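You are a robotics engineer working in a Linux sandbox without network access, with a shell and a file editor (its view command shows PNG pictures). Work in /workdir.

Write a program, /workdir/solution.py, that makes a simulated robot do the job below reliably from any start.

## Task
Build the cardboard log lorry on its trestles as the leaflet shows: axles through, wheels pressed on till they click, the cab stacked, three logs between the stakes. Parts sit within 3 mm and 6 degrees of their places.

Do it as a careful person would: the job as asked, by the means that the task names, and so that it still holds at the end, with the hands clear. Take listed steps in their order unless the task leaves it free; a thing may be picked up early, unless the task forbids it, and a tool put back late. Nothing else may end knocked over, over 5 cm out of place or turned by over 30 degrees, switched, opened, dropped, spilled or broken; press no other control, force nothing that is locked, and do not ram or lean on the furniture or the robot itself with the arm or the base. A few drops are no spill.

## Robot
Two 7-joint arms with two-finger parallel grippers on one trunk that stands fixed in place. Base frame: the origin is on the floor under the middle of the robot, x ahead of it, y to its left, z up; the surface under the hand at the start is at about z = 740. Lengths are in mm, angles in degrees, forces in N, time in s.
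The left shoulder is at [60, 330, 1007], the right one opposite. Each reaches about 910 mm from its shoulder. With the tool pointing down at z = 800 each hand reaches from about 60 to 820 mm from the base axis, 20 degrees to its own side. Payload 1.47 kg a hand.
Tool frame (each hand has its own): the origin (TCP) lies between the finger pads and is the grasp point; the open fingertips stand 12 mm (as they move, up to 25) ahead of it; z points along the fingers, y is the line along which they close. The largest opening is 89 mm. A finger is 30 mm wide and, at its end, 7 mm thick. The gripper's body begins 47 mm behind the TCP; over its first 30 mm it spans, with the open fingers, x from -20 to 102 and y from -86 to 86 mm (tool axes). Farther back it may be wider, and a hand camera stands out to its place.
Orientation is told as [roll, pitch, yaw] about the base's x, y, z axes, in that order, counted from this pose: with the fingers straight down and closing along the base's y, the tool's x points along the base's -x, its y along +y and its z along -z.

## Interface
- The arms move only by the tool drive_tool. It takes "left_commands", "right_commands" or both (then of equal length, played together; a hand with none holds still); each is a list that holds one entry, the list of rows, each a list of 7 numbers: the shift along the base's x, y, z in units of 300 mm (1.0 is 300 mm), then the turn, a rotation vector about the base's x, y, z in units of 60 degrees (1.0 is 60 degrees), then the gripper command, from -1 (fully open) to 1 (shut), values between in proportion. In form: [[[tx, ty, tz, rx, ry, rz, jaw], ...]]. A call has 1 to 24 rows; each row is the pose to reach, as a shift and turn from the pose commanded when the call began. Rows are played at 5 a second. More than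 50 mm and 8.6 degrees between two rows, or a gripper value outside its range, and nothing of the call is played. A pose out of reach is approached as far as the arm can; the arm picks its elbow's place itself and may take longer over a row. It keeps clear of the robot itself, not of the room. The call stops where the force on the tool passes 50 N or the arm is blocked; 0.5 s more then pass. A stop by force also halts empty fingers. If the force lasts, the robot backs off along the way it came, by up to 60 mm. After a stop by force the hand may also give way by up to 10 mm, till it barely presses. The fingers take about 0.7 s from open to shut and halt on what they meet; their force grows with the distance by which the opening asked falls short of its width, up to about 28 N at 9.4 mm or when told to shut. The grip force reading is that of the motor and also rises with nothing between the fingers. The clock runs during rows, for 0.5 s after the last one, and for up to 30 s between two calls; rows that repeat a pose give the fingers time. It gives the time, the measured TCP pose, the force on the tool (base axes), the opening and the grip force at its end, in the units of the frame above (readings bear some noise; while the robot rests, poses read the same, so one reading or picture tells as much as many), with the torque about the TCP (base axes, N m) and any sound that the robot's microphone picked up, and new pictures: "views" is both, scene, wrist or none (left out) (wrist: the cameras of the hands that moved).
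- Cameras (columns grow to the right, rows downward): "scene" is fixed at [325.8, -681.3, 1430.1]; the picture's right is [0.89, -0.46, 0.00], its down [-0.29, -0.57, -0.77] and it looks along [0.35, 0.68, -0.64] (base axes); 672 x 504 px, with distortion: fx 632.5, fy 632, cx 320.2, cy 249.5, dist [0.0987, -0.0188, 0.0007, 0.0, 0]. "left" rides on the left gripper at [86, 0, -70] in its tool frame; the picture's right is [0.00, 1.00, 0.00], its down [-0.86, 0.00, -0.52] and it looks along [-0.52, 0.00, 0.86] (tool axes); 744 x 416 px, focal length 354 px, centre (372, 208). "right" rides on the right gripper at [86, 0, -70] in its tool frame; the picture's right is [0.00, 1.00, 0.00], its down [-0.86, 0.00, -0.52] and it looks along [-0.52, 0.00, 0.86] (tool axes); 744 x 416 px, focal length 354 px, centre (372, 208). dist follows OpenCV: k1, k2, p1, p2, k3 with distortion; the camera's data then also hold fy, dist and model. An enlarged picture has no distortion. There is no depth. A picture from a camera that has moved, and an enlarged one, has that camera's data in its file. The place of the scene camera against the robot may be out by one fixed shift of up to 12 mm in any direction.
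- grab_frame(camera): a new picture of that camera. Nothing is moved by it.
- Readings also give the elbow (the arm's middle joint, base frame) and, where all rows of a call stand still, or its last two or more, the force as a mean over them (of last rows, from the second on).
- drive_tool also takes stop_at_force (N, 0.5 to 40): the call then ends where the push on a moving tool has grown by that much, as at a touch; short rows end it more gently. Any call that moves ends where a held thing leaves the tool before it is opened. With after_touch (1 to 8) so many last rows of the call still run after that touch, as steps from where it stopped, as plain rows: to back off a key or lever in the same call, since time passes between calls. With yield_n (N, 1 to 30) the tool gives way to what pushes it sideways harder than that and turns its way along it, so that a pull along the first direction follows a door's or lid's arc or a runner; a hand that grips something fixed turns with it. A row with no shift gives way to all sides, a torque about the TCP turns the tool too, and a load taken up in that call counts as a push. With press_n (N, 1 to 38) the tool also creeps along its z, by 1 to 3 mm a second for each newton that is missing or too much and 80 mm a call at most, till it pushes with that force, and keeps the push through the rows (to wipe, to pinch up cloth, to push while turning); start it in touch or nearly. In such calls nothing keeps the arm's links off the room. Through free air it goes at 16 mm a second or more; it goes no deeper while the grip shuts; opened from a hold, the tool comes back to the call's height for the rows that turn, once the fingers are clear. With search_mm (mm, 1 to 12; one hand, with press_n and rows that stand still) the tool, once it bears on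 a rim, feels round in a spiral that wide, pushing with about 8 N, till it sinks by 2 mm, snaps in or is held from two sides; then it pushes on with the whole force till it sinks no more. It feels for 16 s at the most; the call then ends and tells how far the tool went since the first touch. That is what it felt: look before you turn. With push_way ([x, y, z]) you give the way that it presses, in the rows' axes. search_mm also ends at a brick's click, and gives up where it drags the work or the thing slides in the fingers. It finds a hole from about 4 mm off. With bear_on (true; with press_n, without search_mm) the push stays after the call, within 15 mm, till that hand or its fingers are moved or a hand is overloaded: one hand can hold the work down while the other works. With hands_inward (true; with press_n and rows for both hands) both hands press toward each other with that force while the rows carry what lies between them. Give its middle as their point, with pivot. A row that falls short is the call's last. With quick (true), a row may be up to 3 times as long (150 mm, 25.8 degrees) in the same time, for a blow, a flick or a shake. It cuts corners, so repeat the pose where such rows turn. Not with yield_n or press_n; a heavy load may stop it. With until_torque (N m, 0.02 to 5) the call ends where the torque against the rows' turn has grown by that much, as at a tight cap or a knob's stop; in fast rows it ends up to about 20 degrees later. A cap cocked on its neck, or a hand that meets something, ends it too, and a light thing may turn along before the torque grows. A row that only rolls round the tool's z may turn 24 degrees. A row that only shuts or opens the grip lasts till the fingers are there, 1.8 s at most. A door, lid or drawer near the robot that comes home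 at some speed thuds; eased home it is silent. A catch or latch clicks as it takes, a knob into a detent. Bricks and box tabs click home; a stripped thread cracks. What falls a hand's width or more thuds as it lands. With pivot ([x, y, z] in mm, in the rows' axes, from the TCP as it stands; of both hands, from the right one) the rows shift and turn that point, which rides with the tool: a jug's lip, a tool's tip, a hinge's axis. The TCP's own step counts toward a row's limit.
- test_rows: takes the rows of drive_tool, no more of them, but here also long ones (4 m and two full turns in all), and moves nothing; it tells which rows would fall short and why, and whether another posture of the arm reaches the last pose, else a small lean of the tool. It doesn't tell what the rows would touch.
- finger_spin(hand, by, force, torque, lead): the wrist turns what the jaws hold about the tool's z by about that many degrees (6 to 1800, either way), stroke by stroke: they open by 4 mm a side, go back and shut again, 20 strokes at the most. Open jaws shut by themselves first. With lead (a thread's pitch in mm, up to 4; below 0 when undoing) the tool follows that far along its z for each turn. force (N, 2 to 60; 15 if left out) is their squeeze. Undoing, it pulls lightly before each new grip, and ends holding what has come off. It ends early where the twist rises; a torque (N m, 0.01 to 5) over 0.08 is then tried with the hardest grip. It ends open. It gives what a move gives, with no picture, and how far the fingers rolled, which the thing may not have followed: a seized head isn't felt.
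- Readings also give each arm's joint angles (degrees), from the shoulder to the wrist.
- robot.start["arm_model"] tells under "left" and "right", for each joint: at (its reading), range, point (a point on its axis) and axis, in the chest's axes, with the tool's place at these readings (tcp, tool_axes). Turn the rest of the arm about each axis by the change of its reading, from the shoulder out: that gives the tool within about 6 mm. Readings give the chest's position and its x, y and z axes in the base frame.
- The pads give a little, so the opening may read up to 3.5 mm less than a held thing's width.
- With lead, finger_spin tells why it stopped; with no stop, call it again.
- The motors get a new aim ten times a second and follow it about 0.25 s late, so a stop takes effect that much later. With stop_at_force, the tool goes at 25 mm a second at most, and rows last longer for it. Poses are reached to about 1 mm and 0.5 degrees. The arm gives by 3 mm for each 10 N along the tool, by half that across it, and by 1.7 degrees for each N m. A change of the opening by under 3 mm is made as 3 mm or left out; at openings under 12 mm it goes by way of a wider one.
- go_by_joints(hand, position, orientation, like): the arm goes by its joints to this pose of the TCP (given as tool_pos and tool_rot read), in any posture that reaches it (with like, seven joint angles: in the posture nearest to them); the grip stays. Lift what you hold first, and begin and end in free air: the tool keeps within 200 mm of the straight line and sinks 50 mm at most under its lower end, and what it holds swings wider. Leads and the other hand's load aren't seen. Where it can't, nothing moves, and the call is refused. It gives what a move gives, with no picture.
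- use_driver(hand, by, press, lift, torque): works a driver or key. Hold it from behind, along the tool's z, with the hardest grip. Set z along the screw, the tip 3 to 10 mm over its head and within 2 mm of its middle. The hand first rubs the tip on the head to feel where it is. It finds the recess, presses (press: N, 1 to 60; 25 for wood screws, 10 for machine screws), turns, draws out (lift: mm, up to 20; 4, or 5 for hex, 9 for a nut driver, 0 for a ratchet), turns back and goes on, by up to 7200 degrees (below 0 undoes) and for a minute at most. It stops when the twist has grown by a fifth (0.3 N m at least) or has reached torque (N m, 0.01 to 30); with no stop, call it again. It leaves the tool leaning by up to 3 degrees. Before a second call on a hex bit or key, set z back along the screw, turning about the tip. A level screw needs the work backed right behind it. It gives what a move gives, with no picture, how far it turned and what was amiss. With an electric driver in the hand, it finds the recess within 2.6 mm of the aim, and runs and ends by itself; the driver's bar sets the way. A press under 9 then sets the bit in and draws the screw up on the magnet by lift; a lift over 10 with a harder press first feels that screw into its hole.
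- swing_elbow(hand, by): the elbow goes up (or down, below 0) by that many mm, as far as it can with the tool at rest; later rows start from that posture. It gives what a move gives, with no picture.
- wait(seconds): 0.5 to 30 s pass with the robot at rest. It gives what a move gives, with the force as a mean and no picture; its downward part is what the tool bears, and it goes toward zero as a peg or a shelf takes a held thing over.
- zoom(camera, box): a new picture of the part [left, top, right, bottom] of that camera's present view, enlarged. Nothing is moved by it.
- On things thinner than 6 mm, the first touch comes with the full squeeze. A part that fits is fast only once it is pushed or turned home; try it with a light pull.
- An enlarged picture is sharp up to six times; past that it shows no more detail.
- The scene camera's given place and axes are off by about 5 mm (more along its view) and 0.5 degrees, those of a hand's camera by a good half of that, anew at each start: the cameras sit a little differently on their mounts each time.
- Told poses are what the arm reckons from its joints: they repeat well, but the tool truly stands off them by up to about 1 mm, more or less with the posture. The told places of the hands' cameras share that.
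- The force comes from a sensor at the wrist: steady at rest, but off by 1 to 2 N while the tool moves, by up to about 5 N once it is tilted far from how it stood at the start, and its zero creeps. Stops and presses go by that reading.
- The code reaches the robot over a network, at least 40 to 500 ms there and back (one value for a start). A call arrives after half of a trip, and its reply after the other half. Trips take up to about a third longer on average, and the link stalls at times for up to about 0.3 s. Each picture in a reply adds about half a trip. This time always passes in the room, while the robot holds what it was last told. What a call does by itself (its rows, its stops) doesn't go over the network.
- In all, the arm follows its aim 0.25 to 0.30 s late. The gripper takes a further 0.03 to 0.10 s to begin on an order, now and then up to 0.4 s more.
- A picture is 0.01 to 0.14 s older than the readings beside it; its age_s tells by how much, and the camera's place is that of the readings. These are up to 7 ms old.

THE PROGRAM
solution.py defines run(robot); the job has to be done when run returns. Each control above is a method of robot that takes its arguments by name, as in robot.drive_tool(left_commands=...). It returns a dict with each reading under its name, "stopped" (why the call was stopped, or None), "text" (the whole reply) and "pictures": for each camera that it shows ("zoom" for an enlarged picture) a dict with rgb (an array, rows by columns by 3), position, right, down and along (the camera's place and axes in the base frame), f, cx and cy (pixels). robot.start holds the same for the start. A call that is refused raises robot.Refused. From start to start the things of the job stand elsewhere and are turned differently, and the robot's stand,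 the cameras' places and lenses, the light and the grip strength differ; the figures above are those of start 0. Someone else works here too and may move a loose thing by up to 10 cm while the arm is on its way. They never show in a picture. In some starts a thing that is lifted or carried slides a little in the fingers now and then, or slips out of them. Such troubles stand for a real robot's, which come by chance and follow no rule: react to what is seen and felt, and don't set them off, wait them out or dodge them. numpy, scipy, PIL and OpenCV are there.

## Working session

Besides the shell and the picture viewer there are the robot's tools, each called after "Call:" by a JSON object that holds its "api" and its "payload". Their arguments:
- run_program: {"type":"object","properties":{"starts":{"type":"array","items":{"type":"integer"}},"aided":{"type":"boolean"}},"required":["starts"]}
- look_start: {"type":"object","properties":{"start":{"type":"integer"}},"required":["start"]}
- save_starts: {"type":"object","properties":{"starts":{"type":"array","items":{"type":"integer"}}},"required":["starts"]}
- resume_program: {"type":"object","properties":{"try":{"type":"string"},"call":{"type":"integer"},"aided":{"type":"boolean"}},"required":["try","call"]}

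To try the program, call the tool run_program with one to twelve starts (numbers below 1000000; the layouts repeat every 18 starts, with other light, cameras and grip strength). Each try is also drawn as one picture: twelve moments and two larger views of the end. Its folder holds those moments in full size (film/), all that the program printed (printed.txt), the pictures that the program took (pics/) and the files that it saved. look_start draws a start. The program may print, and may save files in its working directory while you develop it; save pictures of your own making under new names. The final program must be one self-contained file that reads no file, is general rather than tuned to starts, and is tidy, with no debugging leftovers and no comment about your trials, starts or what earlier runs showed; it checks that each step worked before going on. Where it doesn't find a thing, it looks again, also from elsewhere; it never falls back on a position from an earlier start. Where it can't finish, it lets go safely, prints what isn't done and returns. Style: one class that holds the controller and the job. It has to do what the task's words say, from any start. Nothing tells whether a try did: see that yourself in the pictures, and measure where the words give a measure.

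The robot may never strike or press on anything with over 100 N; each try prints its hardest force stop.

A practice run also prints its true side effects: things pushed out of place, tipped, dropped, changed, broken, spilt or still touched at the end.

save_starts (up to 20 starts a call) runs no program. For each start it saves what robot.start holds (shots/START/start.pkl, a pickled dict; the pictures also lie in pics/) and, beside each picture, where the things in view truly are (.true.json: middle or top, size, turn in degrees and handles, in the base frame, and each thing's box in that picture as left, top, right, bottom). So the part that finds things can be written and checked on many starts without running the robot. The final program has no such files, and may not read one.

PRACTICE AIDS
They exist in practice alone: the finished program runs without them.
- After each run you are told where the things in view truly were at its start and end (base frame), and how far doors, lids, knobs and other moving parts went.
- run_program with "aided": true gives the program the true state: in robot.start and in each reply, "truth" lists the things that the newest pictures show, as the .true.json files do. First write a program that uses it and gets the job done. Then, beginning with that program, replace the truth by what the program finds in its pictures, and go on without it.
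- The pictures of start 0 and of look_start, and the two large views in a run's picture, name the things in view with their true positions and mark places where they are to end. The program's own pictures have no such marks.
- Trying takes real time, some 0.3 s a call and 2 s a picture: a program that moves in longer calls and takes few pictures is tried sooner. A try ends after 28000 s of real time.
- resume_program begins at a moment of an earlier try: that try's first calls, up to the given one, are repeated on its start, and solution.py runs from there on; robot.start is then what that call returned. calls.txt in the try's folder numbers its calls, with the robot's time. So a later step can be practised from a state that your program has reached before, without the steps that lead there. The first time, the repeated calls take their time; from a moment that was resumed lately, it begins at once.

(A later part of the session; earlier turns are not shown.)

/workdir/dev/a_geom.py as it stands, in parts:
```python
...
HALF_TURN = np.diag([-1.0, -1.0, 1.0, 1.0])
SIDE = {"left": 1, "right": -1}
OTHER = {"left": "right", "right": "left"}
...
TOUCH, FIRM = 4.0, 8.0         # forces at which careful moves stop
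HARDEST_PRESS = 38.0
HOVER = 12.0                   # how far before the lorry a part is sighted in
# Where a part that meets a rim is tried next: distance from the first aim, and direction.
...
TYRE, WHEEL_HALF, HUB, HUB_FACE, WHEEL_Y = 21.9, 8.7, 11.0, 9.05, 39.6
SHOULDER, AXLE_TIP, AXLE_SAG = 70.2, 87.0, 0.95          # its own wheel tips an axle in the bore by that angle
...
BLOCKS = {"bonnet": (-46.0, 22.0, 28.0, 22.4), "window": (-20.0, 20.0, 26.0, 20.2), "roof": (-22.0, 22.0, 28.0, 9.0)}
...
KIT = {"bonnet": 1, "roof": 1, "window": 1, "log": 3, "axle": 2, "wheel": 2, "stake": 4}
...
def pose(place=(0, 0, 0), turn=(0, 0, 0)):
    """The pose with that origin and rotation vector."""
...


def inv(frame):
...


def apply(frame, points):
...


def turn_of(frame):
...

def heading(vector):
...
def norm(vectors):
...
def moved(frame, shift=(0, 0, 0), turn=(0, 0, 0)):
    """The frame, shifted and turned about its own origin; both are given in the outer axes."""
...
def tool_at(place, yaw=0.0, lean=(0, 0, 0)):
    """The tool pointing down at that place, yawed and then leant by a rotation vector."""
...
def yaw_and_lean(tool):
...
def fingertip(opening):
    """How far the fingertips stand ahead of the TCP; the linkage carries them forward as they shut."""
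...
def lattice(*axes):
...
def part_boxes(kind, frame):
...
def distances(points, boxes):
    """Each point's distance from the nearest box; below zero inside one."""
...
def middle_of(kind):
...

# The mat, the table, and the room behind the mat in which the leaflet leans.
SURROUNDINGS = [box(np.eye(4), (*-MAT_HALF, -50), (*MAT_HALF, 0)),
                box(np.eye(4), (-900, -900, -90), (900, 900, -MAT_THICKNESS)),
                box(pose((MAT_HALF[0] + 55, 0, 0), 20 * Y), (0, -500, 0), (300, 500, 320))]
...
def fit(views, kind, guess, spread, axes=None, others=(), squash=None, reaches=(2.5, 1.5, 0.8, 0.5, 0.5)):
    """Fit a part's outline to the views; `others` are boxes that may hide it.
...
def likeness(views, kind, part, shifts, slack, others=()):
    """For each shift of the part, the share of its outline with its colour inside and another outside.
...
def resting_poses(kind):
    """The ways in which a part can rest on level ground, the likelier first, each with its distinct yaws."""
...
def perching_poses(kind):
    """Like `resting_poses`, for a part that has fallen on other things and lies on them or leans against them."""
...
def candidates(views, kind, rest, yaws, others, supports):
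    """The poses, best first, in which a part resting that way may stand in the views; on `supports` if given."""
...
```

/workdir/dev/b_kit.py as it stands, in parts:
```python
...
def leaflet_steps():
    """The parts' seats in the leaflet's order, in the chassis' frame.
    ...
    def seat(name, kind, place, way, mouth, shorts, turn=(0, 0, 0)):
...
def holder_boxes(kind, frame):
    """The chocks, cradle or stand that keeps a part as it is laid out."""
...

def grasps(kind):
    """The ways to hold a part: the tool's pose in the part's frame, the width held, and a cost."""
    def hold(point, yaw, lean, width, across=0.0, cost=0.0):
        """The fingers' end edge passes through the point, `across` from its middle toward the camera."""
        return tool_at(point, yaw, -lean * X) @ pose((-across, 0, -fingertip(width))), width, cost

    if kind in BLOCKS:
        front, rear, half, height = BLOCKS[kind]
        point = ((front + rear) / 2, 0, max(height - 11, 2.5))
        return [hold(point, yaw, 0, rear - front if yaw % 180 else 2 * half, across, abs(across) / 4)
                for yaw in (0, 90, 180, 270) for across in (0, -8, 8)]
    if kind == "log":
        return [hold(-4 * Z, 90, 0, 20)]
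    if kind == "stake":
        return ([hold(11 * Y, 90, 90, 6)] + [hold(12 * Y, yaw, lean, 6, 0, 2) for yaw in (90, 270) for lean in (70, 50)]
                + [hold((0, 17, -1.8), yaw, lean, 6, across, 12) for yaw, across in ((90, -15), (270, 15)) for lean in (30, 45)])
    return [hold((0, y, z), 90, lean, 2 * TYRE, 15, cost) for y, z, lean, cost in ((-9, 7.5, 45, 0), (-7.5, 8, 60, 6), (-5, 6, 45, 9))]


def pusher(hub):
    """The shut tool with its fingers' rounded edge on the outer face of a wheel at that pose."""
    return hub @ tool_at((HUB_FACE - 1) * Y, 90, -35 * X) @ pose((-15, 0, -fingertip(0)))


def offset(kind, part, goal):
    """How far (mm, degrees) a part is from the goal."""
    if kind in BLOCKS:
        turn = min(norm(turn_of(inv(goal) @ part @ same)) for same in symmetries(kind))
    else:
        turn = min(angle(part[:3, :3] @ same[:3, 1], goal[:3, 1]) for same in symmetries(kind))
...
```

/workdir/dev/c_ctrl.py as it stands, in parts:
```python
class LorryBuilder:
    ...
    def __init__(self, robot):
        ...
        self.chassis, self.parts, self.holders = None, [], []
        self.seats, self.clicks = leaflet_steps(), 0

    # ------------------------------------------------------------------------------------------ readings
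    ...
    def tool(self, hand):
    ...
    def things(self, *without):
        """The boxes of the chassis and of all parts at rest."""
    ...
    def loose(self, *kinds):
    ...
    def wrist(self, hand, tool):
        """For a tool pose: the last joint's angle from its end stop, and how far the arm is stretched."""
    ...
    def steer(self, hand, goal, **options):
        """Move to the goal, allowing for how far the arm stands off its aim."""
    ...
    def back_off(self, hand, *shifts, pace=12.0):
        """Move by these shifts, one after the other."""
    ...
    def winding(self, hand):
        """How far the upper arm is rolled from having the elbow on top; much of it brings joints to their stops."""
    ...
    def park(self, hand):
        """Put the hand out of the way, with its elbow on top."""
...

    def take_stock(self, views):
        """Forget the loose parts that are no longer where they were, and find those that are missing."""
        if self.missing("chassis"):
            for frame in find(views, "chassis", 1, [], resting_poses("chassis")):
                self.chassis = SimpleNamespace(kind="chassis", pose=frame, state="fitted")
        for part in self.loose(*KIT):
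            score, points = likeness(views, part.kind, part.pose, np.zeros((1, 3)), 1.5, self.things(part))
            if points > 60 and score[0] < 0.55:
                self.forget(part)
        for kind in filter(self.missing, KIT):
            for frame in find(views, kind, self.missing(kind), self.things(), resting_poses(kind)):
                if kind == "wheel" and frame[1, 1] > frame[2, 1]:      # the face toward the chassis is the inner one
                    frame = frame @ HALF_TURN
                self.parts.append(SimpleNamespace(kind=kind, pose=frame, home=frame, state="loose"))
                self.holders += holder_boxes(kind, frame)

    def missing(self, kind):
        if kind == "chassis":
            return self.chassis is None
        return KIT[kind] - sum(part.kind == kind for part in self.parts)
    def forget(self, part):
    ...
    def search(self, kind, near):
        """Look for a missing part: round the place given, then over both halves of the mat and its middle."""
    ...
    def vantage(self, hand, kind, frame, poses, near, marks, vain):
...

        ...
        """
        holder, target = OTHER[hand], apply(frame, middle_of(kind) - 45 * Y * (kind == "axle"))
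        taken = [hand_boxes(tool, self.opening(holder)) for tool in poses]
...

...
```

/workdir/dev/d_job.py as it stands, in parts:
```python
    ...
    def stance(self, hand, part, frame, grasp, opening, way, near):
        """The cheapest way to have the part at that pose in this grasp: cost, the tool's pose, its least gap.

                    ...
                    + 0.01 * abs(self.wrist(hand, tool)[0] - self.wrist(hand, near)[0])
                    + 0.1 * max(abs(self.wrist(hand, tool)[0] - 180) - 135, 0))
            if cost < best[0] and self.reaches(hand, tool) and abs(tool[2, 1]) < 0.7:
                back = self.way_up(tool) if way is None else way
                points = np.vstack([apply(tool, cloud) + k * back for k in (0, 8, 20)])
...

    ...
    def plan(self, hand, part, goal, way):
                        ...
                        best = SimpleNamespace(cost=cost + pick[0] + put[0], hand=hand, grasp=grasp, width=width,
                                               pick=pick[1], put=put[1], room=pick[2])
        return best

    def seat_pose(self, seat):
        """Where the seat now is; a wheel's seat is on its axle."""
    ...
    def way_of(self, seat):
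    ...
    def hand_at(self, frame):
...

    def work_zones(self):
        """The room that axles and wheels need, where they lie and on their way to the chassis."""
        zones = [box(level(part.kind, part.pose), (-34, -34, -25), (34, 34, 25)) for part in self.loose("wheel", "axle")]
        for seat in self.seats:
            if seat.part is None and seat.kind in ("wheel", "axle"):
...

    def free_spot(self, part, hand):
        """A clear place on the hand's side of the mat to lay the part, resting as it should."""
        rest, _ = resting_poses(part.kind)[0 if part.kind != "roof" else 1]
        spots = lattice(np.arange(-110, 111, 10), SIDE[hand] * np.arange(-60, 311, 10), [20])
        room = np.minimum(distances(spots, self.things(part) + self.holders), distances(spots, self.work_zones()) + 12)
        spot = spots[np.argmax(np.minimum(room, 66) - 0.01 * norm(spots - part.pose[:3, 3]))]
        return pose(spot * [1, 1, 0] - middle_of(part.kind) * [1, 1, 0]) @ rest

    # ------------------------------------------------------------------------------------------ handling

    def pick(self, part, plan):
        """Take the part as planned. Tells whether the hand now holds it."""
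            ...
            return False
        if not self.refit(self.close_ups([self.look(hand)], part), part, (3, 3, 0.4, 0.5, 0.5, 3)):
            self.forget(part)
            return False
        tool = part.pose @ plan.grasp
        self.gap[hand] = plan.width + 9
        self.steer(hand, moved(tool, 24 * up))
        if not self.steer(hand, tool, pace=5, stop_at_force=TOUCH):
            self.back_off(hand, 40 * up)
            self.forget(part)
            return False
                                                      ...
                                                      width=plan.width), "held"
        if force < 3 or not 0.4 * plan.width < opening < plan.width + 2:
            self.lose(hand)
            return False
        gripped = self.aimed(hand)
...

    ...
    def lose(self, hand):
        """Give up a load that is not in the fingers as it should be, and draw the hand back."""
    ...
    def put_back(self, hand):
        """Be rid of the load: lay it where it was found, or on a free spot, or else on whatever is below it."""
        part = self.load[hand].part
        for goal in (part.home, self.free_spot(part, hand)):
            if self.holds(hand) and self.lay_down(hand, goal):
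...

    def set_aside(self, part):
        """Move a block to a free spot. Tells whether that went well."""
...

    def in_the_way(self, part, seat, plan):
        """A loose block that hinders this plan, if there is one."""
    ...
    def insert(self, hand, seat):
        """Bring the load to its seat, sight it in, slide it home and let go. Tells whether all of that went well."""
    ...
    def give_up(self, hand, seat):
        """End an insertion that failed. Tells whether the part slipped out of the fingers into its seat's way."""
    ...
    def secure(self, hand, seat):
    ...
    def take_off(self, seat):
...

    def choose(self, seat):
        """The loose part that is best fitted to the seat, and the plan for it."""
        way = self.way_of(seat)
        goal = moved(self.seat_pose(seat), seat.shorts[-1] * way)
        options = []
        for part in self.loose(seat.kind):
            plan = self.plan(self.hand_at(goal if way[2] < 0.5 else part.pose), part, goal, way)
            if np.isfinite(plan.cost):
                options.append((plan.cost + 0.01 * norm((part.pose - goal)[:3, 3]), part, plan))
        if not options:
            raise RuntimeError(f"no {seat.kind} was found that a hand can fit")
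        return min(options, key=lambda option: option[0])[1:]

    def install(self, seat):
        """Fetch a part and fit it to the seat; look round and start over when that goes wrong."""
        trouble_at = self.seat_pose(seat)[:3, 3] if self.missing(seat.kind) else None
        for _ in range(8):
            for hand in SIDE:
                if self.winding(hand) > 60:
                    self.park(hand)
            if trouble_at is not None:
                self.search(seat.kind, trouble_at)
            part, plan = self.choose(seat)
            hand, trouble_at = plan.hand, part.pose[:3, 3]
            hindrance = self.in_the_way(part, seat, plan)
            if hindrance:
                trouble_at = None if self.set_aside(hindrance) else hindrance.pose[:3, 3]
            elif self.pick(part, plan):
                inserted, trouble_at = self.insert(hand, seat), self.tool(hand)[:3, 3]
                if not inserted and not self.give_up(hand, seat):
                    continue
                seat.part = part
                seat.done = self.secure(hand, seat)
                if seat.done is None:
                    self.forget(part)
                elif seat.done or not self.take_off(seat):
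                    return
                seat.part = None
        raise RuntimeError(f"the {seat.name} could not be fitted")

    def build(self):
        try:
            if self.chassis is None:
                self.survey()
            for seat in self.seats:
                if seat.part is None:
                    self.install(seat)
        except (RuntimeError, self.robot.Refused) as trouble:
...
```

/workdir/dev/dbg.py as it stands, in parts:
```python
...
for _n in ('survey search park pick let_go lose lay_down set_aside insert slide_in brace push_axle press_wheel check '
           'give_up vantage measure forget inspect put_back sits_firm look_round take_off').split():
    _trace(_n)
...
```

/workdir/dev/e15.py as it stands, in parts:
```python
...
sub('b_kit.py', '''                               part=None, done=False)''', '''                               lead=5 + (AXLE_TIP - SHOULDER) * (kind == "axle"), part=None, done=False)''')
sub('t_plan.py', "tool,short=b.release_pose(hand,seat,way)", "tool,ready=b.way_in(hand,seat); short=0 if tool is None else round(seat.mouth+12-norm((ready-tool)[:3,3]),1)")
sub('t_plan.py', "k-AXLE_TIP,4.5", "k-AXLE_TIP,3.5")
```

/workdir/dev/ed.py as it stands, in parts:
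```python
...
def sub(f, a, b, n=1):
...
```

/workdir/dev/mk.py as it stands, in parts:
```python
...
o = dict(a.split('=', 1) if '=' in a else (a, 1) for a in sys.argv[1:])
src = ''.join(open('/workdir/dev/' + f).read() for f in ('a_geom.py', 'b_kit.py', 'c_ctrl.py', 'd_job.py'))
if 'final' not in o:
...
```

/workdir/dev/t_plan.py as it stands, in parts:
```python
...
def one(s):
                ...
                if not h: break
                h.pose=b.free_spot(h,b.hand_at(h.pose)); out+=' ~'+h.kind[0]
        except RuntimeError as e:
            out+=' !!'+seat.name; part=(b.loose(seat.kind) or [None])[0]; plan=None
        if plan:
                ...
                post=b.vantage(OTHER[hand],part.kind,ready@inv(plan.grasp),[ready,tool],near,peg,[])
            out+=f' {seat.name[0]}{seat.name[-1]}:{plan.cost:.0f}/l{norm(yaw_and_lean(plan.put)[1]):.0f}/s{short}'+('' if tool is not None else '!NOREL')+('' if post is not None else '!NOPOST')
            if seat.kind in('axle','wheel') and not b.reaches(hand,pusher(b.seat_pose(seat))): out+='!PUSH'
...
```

```bash
cd /workdir/dev && cat > e21.py <<'EOF'
from ed import *
function('a_geom.py', 'find', '''
def find(views, kind, count, others, supports=(), doubted=()):
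    """Up to that many parts of a kind, outside the boxes of the other things.

    Given `supports`, the parts may have fallen: all ways to lie are then compared, also those on the supports.
    Finds at `doubted` places count for less.
    """
    ways = [(*rest, ()) for rest in resting_poses(kind)] + [(*rest, supports) for rest in perching_poses(kind) if supports]
    fits, found = [], []
    for rest, yaws, under in ways:
        for guess in candidates(views, kind, rest, yaws, others, under)[:2 * count + 2]:
            part, share, _ = fit(views, kind, guess, (8, 8, 6, 8, 8, 8), others=others, reaches=(6, 4, 3, 2, 1.2, 0.8))
            (score,), points = likeness(views, kind, part, np.zeros((1, 3)), 1.5, others)
            doubts = sum(norm(place - part[:3, 3]) < 12 for place in doubted)
            merit = score * share * points / (points + 40) * 0.7 ** doubts
            if score > 0.55 and points > 60 and merit > (0.29 if supports else 0.15):
                fits.append((merit, part))
        found, taken = [], list(others)
        for merit, part in sorted(fits, key=lambda entry: -entry[0]):
            if len(found) < count and distances(apply(part, [middle_of(kind)]), taken)[0] > 1:
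                found.append((merit, part))
                taken += part_boxes(kind, part)
        if len(found) == count and (found[-1][0] > 0.5 or not supports):
            break
    return [part for _, part in found]
''')
function('b_kit.py', 'grasps', '''
def grasps(kind):
    """The ways to hold a part: the tool's pose in the part's frame, the width held, and a cost.

    The costly ones serve for parts that lie awkwardly.
    """
    def hold(point, yaw, lean, width, across=0.0, cost=0.0):
        """The fingers' end edge passes through the point, `across` from its middle toward the camera."""
        return tool_at(point, yaw, -lean * (X if yaw % 180 else -Y)) @ pose((-across, 0, -fingertip(width))), width, cost

    if kind in BLOCKS:
        front, rear, half, height = BLOCKS[kind]
        middle, widths = (front + rear) / 2, {yaw: rear - front if yaw % 180 else 2 * half for yaw in (0, 90, 180, 270)}
        edges = {yaw: (0, half - 8, 0) if yaw % 180 else ((rear - front) / 2 - 8, 0, 0) for yaw in widths}
        return ([hold((middle, 0, max(height - 11, 2.5)), yaw, 0, width, across, abs(across) / 4)
                 for yaw, width in widths.items() for across in (0, -8, 8)]
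                + [hold(np.multiply(s, edges[yaw]) + (middle, 0, height - 8), yaw, s * 45, width, 0, 30)
                   for yaw, width in widths.items() for s in (-1, 1)])
    if kind == "log":
        return [hold((0, y, -4), 90, lean, 20, 0, cost) for y, lean, cost in ((0, 0, 0), (12, 0, 8), (42, 0, 20), (42, 45, 25))]
    if kind == "stake":
        return ([hold(11 * Y, 90, 90, 6)] + [hold(12 * Y, yaw, lean, 6, 0, 2) for yaw in (90, 270) for lean in (70, 50)]
                + [hold((0, 17, -1.8), yaw, lean, 6, across, 12) for yaw, across in ((90, -15), (270, 15)) for lean in (30, 45)]
                + [hold((0, y, -1.8), 90, 0, 6, 0, 20) for y in (0, 25)])
    tyre = [hold((0, y, z), 90, lean, 2 * TYRE, 15, cost) for y, z, lean, cost in ((-9, 7.5, 45, 0), (-7.5, 8, 60, 6), (-5, 6, 45, 9))]
    if kind == "wheel":
        return tyre + [hold(-4 * Z, yaw, 0, width, 0, 20) for yaw, width in ((90, 2 * TYRE), (0, 2 * WHEEL_HALF))]
    return tyre + [hold((0, -34, -6), yaw, lean, 8, 0, 20) for yaw in (90, 270) for lean in (0, -45)]
''')
sub('c_ctrl.py', '''        self.seats, self.clicks = leaflet_steps(), 0
''', '''        self.handled = set()                                          # kinds that may have left their holders
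        self.doubted, self.balked = [], []                            # places and tool poses where picks failed
        self.seats, self.clicks = leaflet_steps(), 0
''')
method('c_ctrl.py', 'take_stock', '''
    def take_stock(self, views):
        """Forget the loose parts that are no longer where they were, and find those that are missing."""
        if self.missing("chassis"):
            for frame in find(views, "chassis", 1, []):
                self.chassis = SimpleNamespace(kind="chassis", pose=frame, state="fitted")
        for part in self.loose(*KIT):
            (score,), points = likeness(views, part.kind, part.pose, np.zeros((1, 3)), 1.5, self.things(part))
            if points > 120 and score < 0.4:
                self.forget(part)
        for kind in filter(self.missing, KIT):
            supports = self.things() + self.holders if kind in self.handled else []
            for frame in find(views, kind, self.missing(kind), self.things(), supports, self.doubted):
                if kind == "wheel" and frame[1, 1] > frame[2, 1]:      # the face toward the chassis is the inner one
                    frame = frame @ HALF_TURN
                self.parts.append(SimpleNamespace(kind=kind, pose=frame, home=frame, state="loose"))
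                if kind not in self.handled:
                    self.holders += holder_boxes(kind, frame)
''')
sub('d_job.py', '''                    + 0.1 * max(abs(self.wrist(hand, tool)[0] - 180) - 135, 0))
''', '''                    + 0.1 * max(abs(self.wrist(hand, tool)[0] - 180) - 135, 0)
                    + 25 * sum(norm(skew[:3, 3]) < 6 and norm(turn_of(skew)) < 15 for skew in inv(tool) @ self.balked))
''')
sub('c_ctrl.py', "self.doubted, self.balked = [], []                            #", "self.doubted, self.balked = [], np.zeros((0, 4, 4))           #")
sub('d_job.py', '''(3, 3, 0.4, 0.5, 0.5, 3)):
            self.forget(part)''', '''(3, 3, 0.4, 0.5, 0.5, 3)):
            self.doubted.append(part.pose[:3, 3])
            self.forget(part)''')
sub('d_job.py', '''        self.steer(hand, moved(tool, 24 * up))
        if not self.steer(hand, tool, pace=5, stop_at_force=TOUCH):
            self.back_off(hand, 40 * up)
''', '''        self.handled.add(part.kind)
        self.steer(hand, moved(tool, 24 * up))
        if not self.steer(hand, tool, pace=5, stop_at_force=TOUCH):
            self.balked = np.append(self.balked, [tool], axis=0)
            self.back_off(hand, 40 * up)
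''')
sub('d_job.py', '''plan.width + 2:
            self.lose(hand)''', '''plan.width + 2:
            self.balked = np.append(self.balked, [tool], axis=0)
            self.lose(hand)''')
method('d_job.py', 'free_spot', '''
    def free_spot(self, part, hand):
        """A clear place on the hand's side of the mat, and the poses in which the part may be laid there."""
        rest, _ = resting_poses(part.kind)[part.kind in ("roof", "stake")]
        spots = lattice(np.arange(-110, 111, 10), SIDE[hand] * np.arange(-60, 311, 10), [20])
        room = np.minimum(distances(spots, self.things(part) + self.holders), distances(spots, self.work_zones(part)) + 12)
        spot = spots[np.argmax(np.minimum(room, 66) - 0.01 * norm(spots - part.pose[:3, 3]))]
        yaws = {"axle": [0], "wheel": [180], "log": [90]}.get(part.kind, (0, 90, 180, 270))
        return [pose(spot * [1, 1, 0], yaw * Z) @ pose(-centre_of(part.kind) * [1, 1, 0]) @ rest for yaw in yaws]
''')
sub('d_job.py', '''    def work_zones(self):''', '''    def work_zones(self, without=None):''')
sub('d_job.py', '''(34, 34, 25)) for part in self.loose("wheel", "axle")]''', '''(34, 34, 25))
                 for part in self.loose("wheel", "axle") if part is not without]''')
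sub('a_geom.py', '''

# The mat, the table, and the room''', '''

def centre_of(kind):
    """Like `middle_of`, but for an axle the middle of its whole length."""
    return middle_of(kind) - (AXLE_TIP - WHEEL_HALF) / 2 * Y * (kind == "axle")


# The mat, the table, and the room''')
sub('c_ctrl.py', 'apply(frame, middle_of(kind) - 45 * Y * (kind == "axle"))', 'apply(frame, centre_of(kind))')
sub('d_job.py', "for goal in (part.home, self.free_spot(part, hand)):", "for goal in [part.home] + self.free_spot(part, hand):")
method('d_job.py', 'set_aside', '''
    def plan_aside(self, part):
        """The best plan to move a part to a free spot."""
        side = {"axle": "left", "wheel": "right"}.get(part.kind, self.hand_at(part.pose))
        goals = self.free_spot(part, side)
        for hand in (side, OTHER[side]):
            best = min((self.plan(hand, part, goal, None) for goal in goals), key=lambda plan: plan.cost)
            if np.isfinite(best.cost):
                break
        return best

    def set_aside(self, part, plan):
        """Move a part to a free spot as planned. Tells whether that went well."""
        if not (np.isfinite(plan.cost) and self.pick(part, plan)):
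            return False
        part.home = plan.goal
        self.put_back(plan.hand)
        return any(part is other for other in self.parts)
''')
sub('d_job.py', "pick=pick[1], put=put[1], room=pick[2])", "goal=goal, pick=pick[1], put=put[1], room=pick[2])")
method('d_job.py', 'choose', '''
    def choose(self, seat):
        """The loose part that is best fitted to the seat, and the plan for it."""
        way = self.way_of(seat)
        goal = moved(self.seat_pose(seat), seat.shorts[-1] * way)
        options = []
        for part in self.loose(seat.kind):
            first = self.hand_at(goal if way[2] < 0.5 else part.pose)
            plan = self.plan(first, part, goal, way)
            if plan.cost > AWKWARD and way[2] > 0.5:
                plan = min(plan, self.plan(OTHER[first], part, goal, way), key=lambda plan: plan.cost)
            options.append((plan.cost + 0.01 * norm((part.pose - goal)[:3, 3]), part, plan))
        if not options:
            raise RuntimeError(f"no {seat.kind} was found")
        return min(options, key=lambda option: option[0])[1:]
''')
method('d_job.py', 'install', '''
    def install(self, seat):
        """Fetch a part and fit it to the seat; look round and start over when that goes wrong."""
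        trouble_at = self.seat_pose(seat)[:3, 3] if not self.loose(seat.kind) else None
        for _ in range(10):
            for hand in SIDE:
                if self.winding(hand) > 60:
                    self.park(hand)
            if trouble_at is not None:
                self.search(seat.kind, trouble_at)
            part, plan = self.choose(seat)
            trouble_at = part.pose[:3, 3]
            hindrance = self.in_the_way(part, seat, plan) if np.isfinite(plan.cost) else None
            if hindrance:
                trouble_at = None if self.set_aside(hindrance, self.plan_aside(hindrance)) else hindrance.pose[:3, 3]
            elif plan.cost > AWKWARD and (aside := self.plan_aside(part)).cost < plan.cost - 20:
                trouble_at = None if self.set_aside(part, aside) else trouble_at
            elif not np.isfinite(plan.cost):
                self.doubted.append(trouble_at)
                self.forget(part)
            elif self.pick(part, plan):
                hand = plan.hand
                inserted, trouble_at = self.insert(hand, seat), (trouble_at + self.tool(hand)[:3, 3]) / 2
                if not inserted and not self.give_up(hand, seat):
                    continue
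                seat.part = part
                seat.done = self.secure(hand, seat)
                if seat.done is None:
                    self.forget(part)
                elif seat.done or not self.take_off(seat):
                    return
                seat.part = None
        raise RuntimeError(f"the {seat.name} could not be fitted")
''')
sub('a_geom.py', '''HOVER = 12.0  ''', '''AWKWARD = 70.0                 # the cost of a plan beyond which other ways are looked for
HOVER = 12.0  ''')
sub('t_plan.py', "h.pose=b.free_spot(h,b.hand_at(h.pose)); out+=' ~'+h.kind[0]", "pa=b.plan_aside(h); h.pose=pa.goal; out+=' ~%s%.0f'%(h.kind[0],pa.cost)")
sub('t_plan.py', "Pool(6)", "Pool(2)")
sub('t_plan.py', "out+=f' {seat.name[0]}{seat.name[-1]}:{plan.cost:.0f}/l{norm(yaw_and_lean(plan.put)[1]):.0f}/s{short}'", "out+=f' {seat.kind[0]}{plan.cost:.0f}'")
EOF
python e21.py && python mk.py final && time python t_plan.py
```

```text
1675 linesmultiprocessing.pool.RemoteTraceback: 
"""
Traceback (most recent call last):
  File "/workdir/dev/t_plan.py", line 19, in one
    h=b.in_the_way(part,seat,plan)
  File "<string>", line 1380, in in_the_way
AttributeError: 'types.SimpleNamespace' object has no attribute 'pick'
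"""

The above exception was the direct cause of the following exception:

Traceback (most recent call last):
  File "/workdir/dev/t_plan.py", line 43, in <module>
    for o in p.map(one,[int(a) for a in sys.argv[1:]] or range(18)): print(o)
             ~~~~~^^^^^^^^^^^^^^^^^^^^^^^^^^^^^^^^^^^^^^^^^^^^^^^^^
AttributeError: 'types.SimpleNamespace' object has no attribute 'pick'

real	1m28.479s
user	2m51.662s
sys	0m0.183s
```

```bash
cd /workdir/dev && python - <<'EOF'
from ed import *
sub('t_plan.py', "h=b.in_the_way(part,seat,plan)", "if not np.isfinite(plan.cost): raise RuntimeError()\n                h=b.in_the_way(part,seat,plan)")
sub('t_plan.py', "out+=' !!'+seat.name;", "out+=' !!'+seat.name+str(e);")
EOF
time python t_plan.py
```

```text
0 589,-5: ~b1 a4 a5 w6 w5 b2 w2 r1 s0 s4 s0 s0 l2 l5 l2
1 489,-55: ~b2 a4 a5 w6 w5 b4 w1 r1 s0 s0 s0 s0 l2 l5 l2
2 539,-5: ~b1 a4 a5 w6 w5 b1 w1 r1 s0 s0 s0 s0 l2 l5 l2
3 489,-55: ~b1 ~w1 a4 a5 w6 w5 b2 w1 r1 s0 s0 s0 s0 l2 l5 l2
4 589,-5: a4 a5 w6 w5 b37 w1 r1 s0 s4 s0 s0 l2 l5 l2
5 639,-5: a4 a5 w6 w5 b1 w2 r1 s4 s4 s0 s3 l5 l5 l5
6 539,-5: a4 a5 w6 w5 b35 w1 r1 s0 s0 s0 s0 l2 l5 l2
7 539,45: ~b1 ~w1 a4 a5 w6 w5 b2 w1 r1 s0 s3 s0 s0 l2 l5 l2
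8 539,45: ~b1 a4 a5 w6 w5 b1 w1 r1 s0 s4 s0 s0 l2 l5 l2
9 589,-5: ~b1 a4 a5 w6 w4 b3 w2 r1 s0 s3 s0 s0 l2 l5 l2
10 589,45: ~b1 a4 a5 w6 w5 b2 w1 r1 s0 s3 s0 s3 l2 l5 l2
11 539,-5: ~b1 a4 a5 w6 w5 b1 w1 r1 s0 s0 s0 s0 l2 l5 l2
12 639,45: ~w1 a4 a5 w6 w5 b3 w1 r1 s4 s5 s3 s4 l4 l5 l4
13 589,-5: ~w1 a4 a5 w6 w5 b1 w1 r1 s0 s4 s0 s0 l2 l5 l2
14 639,45: a4 a5 w6 w5 !!bonnet w1 r1 s4 s5 s4 s4 l4 l5 l4
15 639,45: a4 a5 w7 w6 b1 w2 r1 s3 s4 s3 s3 l4 l5 l4
16 539,-105: a4 a5 w6 w4 b5 w2 r1 s0 s0 s0 s0 l4 l5 l2
17 589,-55: ~b1 a4 a5 w6 w5 b2 w2 r1 s0 s0 s0 s0 l4 l5 l4
real	1m40.023s
user	3m2.974s
sys	0m0.167s
```

```bash
cd /workdir/dev && cat > t_p2.py <<'EOF'
exec(open('t_plan.py').read().split("    out=f'{s}")[0] + '    return b\n')
np.set_printoptions(precision=1, suppress=True)
for s in map(int, sys.argv[1:]):
    b = one(s)
    for seat in b.seats[:4]:
        p = b.loose(seat.kind)[0]; seat.part = p; p.state = 'fitted'; p.pose = b.seat_pose(seat)
    part = b.loose('bonnet')[0]; w = b.loose('window')[0]
    print(s, 'bonnet', part.pose[:3, 3], '%.0f' % heading(part.pose[:3, 0]), 'window', w.pose[:3, 3], '%.0f' % heading(w.pose[:3, 0]))
    goal = moved(b.seat_pose(b.seats[4]), 4 * Z)
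    for hand in ['right']:
        for i, (g, width, cost) in enumerate(grasps('bonnet')):
            a = b.stance(hand, part, part.pose, g, width + 9, None, b.tool(hand)); c = b.stance(hand, part, goal, g, width + 3, Z, b.tool(hand))
            if i < 12 and i % 3 == 0 or np.isfinite(a[0] + c[0]): print('  ', hand, i, width, 'pick %.0f room %.1f' % (a[0], a[2]), np.array(b.wrist(hand, part.pose @ g)), 'put %.0f room %.1f' % (c[0], c[2]), np.array(b.wrist(hand, goal @ g)))
    print('  aside %.0f' % b.plan_aside(part).cost)
EOF
python t_p2.py 14 4 6
```

```text
14 bonnet [ 125.1 -270.9   -0.2] -171 window [-104.  -342.    -0.1] -24
   right 0 56.0 pick inf room -inf [179.4 648.1] put 1 room 12.5 [ 34.8 585.6]
   right 3 68.0 pick inf room -inf [ 89.4 648.1] put 3 room 16.2 [304.8 585.3]
   right 6 56.0 pick inf room -inf [359.4 648.1] put 2 room 12.5 [214.8 585.6]
   right 9 68.0 pick inf room -inf [269.4 648.1] put 1 room 16.2 [124.8 585.3]
  aside 35
4 bonnet [ 137.7 -231.9   -0.2] -161 window [   0.  -270.    -0.1] 0
   right 0 56.0 pick 671 room -25.9 [169.1 609.3] put 1 room 12.5 [ 33.6 516.7]
   right 1 56.0 pick 851 room -33.0 [169.3 617.1] put 1 room 12.7 [ 34.  510.2]
   right 2 56.0 pick 492 room -18.8 [169.  601.4] put 1 room 12.5 [ 33.1 523.4]
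   right 3 68.0 pick 119 room -4.0 [ 79.1 609.2] put 3 room 16.2 [303.6 516.4]
   right 4 68.0 pick 57 room -1.6 [ 79.8 607.7] put 3 room 16.2 [302.9 512.1]
   right 5 68.0 pick 181 room -6.5 [ 78.5 610.7] put 3 room 16.2 [304.2 520.8]
   right 6 56.0 pick inf room -inf [349.1 609.3] put 2 room 12.5 [213.6 516.7]
   right 9 68.0 pick 121 room -4.0 [259.1 609.2] put 1 room 16.2 [123.6 516.4]
   right 10 68.0 pick 183 room -6.5 [258.5 610.7] put 1 room 16.2 [124.2 520.8]
   right 11 68.0 pick 59 room -1.6 [259.8 607.7] put 1 room 16.2 [122.9 512.1]
   right 14 68.0 pick 394 room -11.1 [ 96.7 603.7] put 5 room 2.0 [283.4 429.2]
   right 18 68.0 pick 4 room 5.4 [276.7 603.7] put 2 room 8.4 [103.4 429.2]
  aside 35
6 bonnet [ 167.9 -225.5   -1.2] 7 window [  54.  -231.    -0.1] 51
   right 0 56.0 pick inf room -inf [  1.8 566.9] put 1 room 12.5 [ 36.5 476.2]
   right 3 68.0 pick 285 room -10.6 [271.8 566.8] put 3 room 16.2 [306.5 475.8]
   right 4 68.0 pick 308 room -11.5 [271.1 566.6] put 3 room 16.2 [305.8 471.1]
   right 5 68.0 pick 262 room -9.6 [272.5 567.1] put 3 room 16.2 [307.1 480.6]
   right 6 56.0 pick 718 room -27.8 [181.8 566.9] put 2 room 12.5 [216.5 476.2]
   right 7 56.0 pick 906 room -35.3 [181.8 574.9] put 2 room 12.5 [216.  482.6]
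   right 8 56.0 pick 530 room -20.3 [181.8 558.9] put 2 room 12.7 [217.  469.8]
   right 9 68.0 pick 283 room -10.6 [ 91.8 566.8] put 1 room 16.2 [126.5 475.8]
   right 10 68.0 pick 260 room -9.6 [ 92.5 567.1] put 1 room 16.2 [127.1 480.6]
   right 11 68.0 pick 306 room -11.5 [ 91.1 566.6] put 1 room 16.2 [125.8 471.1]
   right 14 68.0 pick 856 room -28.4 [253.7 596.5] put 5 room 2.0 [284.9 381. ]
   right 15 68.0 pick 261 room -9.5 [289.6 609.3] put 5 room 8.4 [320.5 628.6]
   right 16 56.0 pick 3 room 3.9 [182.7 388.5] put 3 room 8.3 [235.4 326.9]
   right 18 68.0 pick 734 room -28.4 [ 73.7 596.5] put 2 room 8.4 [104.9 381. ]
   right 19 68.0 pick 701 room -12.1 [109.6 609.3] put 2 room 8.4 [140.5 628.6]
  aside 35
```

```bash
cd /workdir/dev && cat > e22.py <<'EOF'
from ed import *
s = open('b_kit.py').read()
a, b = s.index('        middle, widths ='), s.index('    if kind == "log":\n        return [hold')
s = s[:a] + '''        middle, ways = np.array([(front + rear) / 2, 0, height]), []
        for lean, across, cost in [(0, 0, 0)] + [(s * a, s * b, c) for a, b, c in ((0, 8, 2), (20, 0, 5), (45, 0, 30)) for s in (-1, 1)]:
            for yaw in (0, 90, 180, 270):
                width, to_edge = (rear - front, (half - 8) * Y) if yaw % 180 else (2 * half, (rear - front - 16) / 2 * X)
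                point = middle + int(lean / 45) * to_edge - min(8 if abs(lean) == 45 else 11, height - 2.5) * Z
                ways.append(hold(point, yaw, lean, width, across, cost))
        return ways
''' + s[b:]
open('b_kit.py', 'w').write(s)
EOF
python e22.py && python t_p2.py 14 4 6 | awk '/bonnet|aside/ || ($5+0 < 30 && $5 != "inf")' 
```

```text
14 bonnet [ 125.1 -270.9   -0.2] -171 window [-104.  -342.    -0.1] -24
  aside 8
4 bonnet [ 137.7 -231.9   -0.2] -161 window [   0.  -270.    -0.1] 0
   right 13 68.0 pick 2 room 4.5 [ 86.8 597.7] put 3 room 11.0 [295.5 469.6]
   right 15 68.0 pick 4 room 4.5 [266.8 597.7] put 2 room 11.0 [115.5 469.6]
   right 16 56.0 pick 2 room 7.8 [167.5 523.6] put 2 room 10.0 [ 29.2 598.9]
   right 23 68.0 pick 4 room 5.4 [276.7 603.7] put 2 room 8.4 [103.4 429.2]
  aside 8
6 bonnet [ 167.9 -225.5   -1.2] 7 window [  54.  -231.    -0.1] 51
   right 14 56.0 pick 2 room 6.8 [182.1 479.7] put 3 room 10.0 [223.  404.2]
   right 22 56.0 pick 3 room 3.9 [182.7 388.5] put 3 room 8.3 [235.4 326.9]
  aside 8
```

```bash
cd /workdir/dev && sed -i "s/'give_up vantage measure/'plan_aside give_up vantage measure/" dbg.py && python mk.py
```

```text
1827 lines
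```

Call:
{"api": "run_program", "payload": {"starts": [14,40,42]}}

```text
start 14: the program ran to its end; ended at 598 s after 432 calls; force stops 0; side effects: none; picture: runs/025_start14/film.png
truly, at the start (base frame, mm): wheel axle middle [659.0, 247.0, 770.0], turned -92.0 degrees; wheel axle middle [734.0, 247.0, 770.0], turned -92.0 degrees; bonnet middle [776.0, -224.0, 759.0], turned 99.0 degrees; window block middle [535.0, -297.0, 758.0], turned -114.0 degrees; cab roof middle [569.0, -225.0, 760.0], turned -90.0 degrees; stake middle [587.0, -80.0, 773.0], turned -90.0 degrees; stake middle [587.0, -124.0, 773.0], turned -90.0 degrees; stake middle [543.0, -80.0, 773.0], turned -90.0 degrees; stake middle [543.0, -124.0, 773.0], turned -90.0 degrees; log middle [567.0, 345.0, 761.0], turned -90.0 degrees; log middle [567.0, 280.0, 761.0], turned -90.0 degrees; log middle [567.0, 215.0, 761.0], turned -90.0 degrees; wheel middle [659.0, -114.0, 770.0], turned 124.0 degrees; wheel middle [734.0, -114.0, 770.0], turned 124.0 degrees; lorry chassis middle [664.0, 45.0, 803.0], turned -90.0 degrees; lorry board middle [639.0, 45.0, 763.0], turned -90.0 degrees
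truly, at the end (base frame, mm): wheel axle middle [726.0, 45.0, 771.0], turned 0.0 degrees; wheel axle middle [602.0, 46.0, 771.0], turned 0.0 degrees; bonnet middle [600.0, 46.0, 804.0], turned -90.0 degrees; window block middle [612.0, 46.0, 825.0], turned -90.0 degrees; cab roof middle [612.0, 45.0, 839.0], turned -91.0 degrees; stake middle [668.0, 69.0, 807.0], turned -75.0 degrees; stake middle [668.0, 22.0, 807.0], turned -66.0 degrees; stake middle [736.0, 69.0, 807.0], turned -100.0 degrees; stake middle [736.0, 20.0, 807.0], turned -83.0 degrees; log middle [703.0, 44.0, 819.0], turned -91.0 degrees; log middle [703.0, 55.0, 803.0], turned -91.0 degrees; log middle [702.0, 34.0, 803.0], turned -91.0 degrees; wheel middle [602.0, 6.0, 771.0], turned 180.0 degrees; wheel middle [726.0, 6.0, 771.0], turned 180.0 degrees; lorry chassis middle [664.0, 45.0, 803.0], turned -90.0 degrees; lorry board middle [639.0, 45.0, 763.0], turned -90.0 degrees
The lorry is built.

start 40: the program ran to its end; ended at 656 s after 427 calls; force stops 0; side effects: none; picture: runs/025_start40/film.png
truly, at the start (base frame, mm): wheel axle middle [609.0, 197.0, 770.0], turned -94.0 degrees; wheel axle middle [684.0, 197.0, 770.0], turned -94.0 degrees; bonnet middle [738.0, -233.0, 759.0], turned 109.0 degrees; window block middle [589.0, -275.0, 758.0], turned -90.0 degrees; cab roof middle [519.0, -275.0, 760.0], turned -90.0 degrees; stake middle [537.0, -130.0, 773.0], turned -90.0 degrees; stake middle [537.0, -174.0, 773.0], turned -90.0 degrees; stake middle [493.0, -130.0, 773.0], turned -90.0 degrees; stake middle [493.0, -174.0, 773.0], turned -90.0 degrees; log middle [517.0, 295.0, 761.0], turned -90.0 degrees; log middle [517.0, 230.0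, 761.0], turned -90.0 degrees; log middle [517.0, 165.0, 761.0], turned -90.0 degrees; wheel middle [609.0, -164.0, 770.0], turned 150.0 degrees; wheel middle [684.0, -164.0, 770.0], turned 150.0 degrees; lorry chassis middle [614.0, -5.0, 803.0], turned -90.0 degrees; lorry board middle [589.0, -5.0, 763.0], turned -90.0 degrees
truly, at the end (base frame, mm): wheel axle middle [676.0, -6.0, 771.0], turned -1.0 degrees; wheel axle middle [552.0, -4.0, 771.0], turned 179.0 degrees; bonnet middle [550.0, -4.0, 804.0], turned -90.0 degrees; window block middle [562.0, -4.0, 825.0], turned -91.0 degrees; cab roof middle [562.0, -4.0, 839.0], turned -90.0 degrees; stake middle [619.0, 19.0, 807.0], turned -83.0 degrees; stake middle [618.0, -30.0, 807.0], turned -86.0 degrees; stake middle [687.0, 18.0, 807.0], turned -79.0 degrees; stake middle [686.0, -30.0, 807.0], turned -83.0 degrees; log middle [652.0, -6.0, 819.0], turned -90.0 degrees; log middle [653.0, 5.0, 802.0], turned -91.0 degrees; log middle [652.0, -17.0, 802.0], turned -90.0 degrees; wheel middle [676.0, -45.0, 771.0], turned -1.0 degrees; lorry chassis middle [614.0, -5.0, 803.0], turned -91.0 degrees; lorry board middle [589.0, -5.0, 763.0], turned -90.0 degrees
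The lorry is built.

start 42: the program ran to its end; ended at 584 s after 428 calls; force stops 0; side effects: none; picture: runs/025_start42/film.png
truly, at the start (base frame, mm): wheel axle middle [559.0, 197.0, 770.0], turned -93.0 degrees; wheel axle middle [634.0, 197.0, 770.0], turned -93.0 degrees; bonnet middle [695.0, -232.0, 758.0], turned -83.0 degrees; window block middle [593.0, -236.0, 758.0], turned -39.0 degrees; cab roof middle [469.0, -275.0, 760.0], turned -90.0 degrees; stake middle [487.0, -130.0, 773.0], turned -90.0 degrees; stake middle [487.0, -174.0, 773.0], turned -90.0 degrees; stake middle [443.0, -130.0, 773.0], turned -90.0 degrees; stake middle [443.0, -174.0, 773.0], turned -90.0 degrees; log middle [467.0, 295.0, 761.0], turned -90.0 degrees; log middle [467.0, 230.0, 761.0], turned -90.0 degrees; log middle [467.0, 165.0, 761.0], turned -90.0 degrees; wheel middle [559.0, -164.0, 770.0], turned 155.0 degrees; wheel middle [634.0, -164.0, 770.0], turned 155.0 degrees; lorry chassis middle [564.0, -5.0, 803.0], turned -90.0 degrees; lorry board middle [539.0, -5.0, 763.0], turned -90.0 degrees
truly, at the end (base frame, mm): wheel axle middle [626.0, -6.0, 771.0], turned -1.0 degrees; wheel axle middle [502.0, -4.0, 771.0], turned 179.0 degrees; bonnet middle [500.0, -4.0, 804.0], turned -91.0 degrees; window block middle [512.0, -4.0, 825.0], turned -91.0 degrees; cab roof middle [512.0, -4.0, 839.0], turned -91.0 degrees; stake middle [568.0, 19.0, 807.0], turned -85.0 degrees; stake middle [636.0, 18.0, 807.0], turned -84.0 degrees; stake middle [567.0, -29.0, 807.0], turned -90.0 degrees; stake middle [636.0, -31.0, 807.0], turned -81.0 degrees; log middle [603.0, -7.0, 820.0], turned -91.0 degrees; log middle [603.0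, 3.0, 802.0], turned -91.0 degrees; log middle [602.0, -17.0, 802.0], turned -91.0 degrees; wheel middle [625.0, -45.0, 771.0], turned -1.0 degrees; lorry chassis middle [564.0, -5.0, 803.0], turned -91.0 degrees; lorry board middle [539.0, -5.0, 763.0], turned -90.0 degrees
The lorry is built.
```

```bash
cd /workdir/dev && W=500 ./ev.sh 025; grep -ah "held" ../runs/025*/log.txt | grep -a "fit#" | awk '{for(i=1;i<=NF;i++) if($i=="held") k=$(i+1); for(i=1;i<=NF;i++) if($i=="q") print k, $(i+1), $(i+3)}' | sort | awk '{if($1!=k){printf "\n%s:", $1; k=$1}; printf " %s/%s", $2, $3}'; echo; python mk.py drop=axle,wheel,bonnet,window,roof,stake,log
```

```text
== 025_start14

165 # bonnet: 165 set_aside bonnet[ 124.8 -271.1 -0.5] plan(right 7.1 w56  | 172 put_back right | 

== 025_start40

== 025_start42

159 # bonnet: 162 = pick False | 162 search bonnet [ 166.64 -226.33 -4.11] | 162 look_round right [ 40. -226.33] | 171 = look_round list4 | 


axle: 0.79/195 0.81/200 0.83/199 0.84/200 0.85/208 0.85/209
bonnet: 0.88/182 0.90/245 0.98/273
log: 0.82/56 0.84/76 0.84/81 0.85/56 0.85/88 0.86/59 0.86/72 0.88/91 0.89/92 0.92/94 0.93/100 0.93/93 0.94/103 0.94/93 0.95/97 0.96/107 0.96/98 0.98/96
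roof: 0.99/161 1.00/141 1.00/191
stake: 0.88/68 0.91/64 0.91/69 0.91/72 0.92/59 0.95/70 0.95/71 0.95/76 0.96/66 0.96/75 0.98/80 0.99/76
wheel: 0.67/89 0.74/99 0.75/101 0.77/102 0.78/104 0.81/110
window: 0.92/134 0.94/155 0.95/175
1898 lines
```

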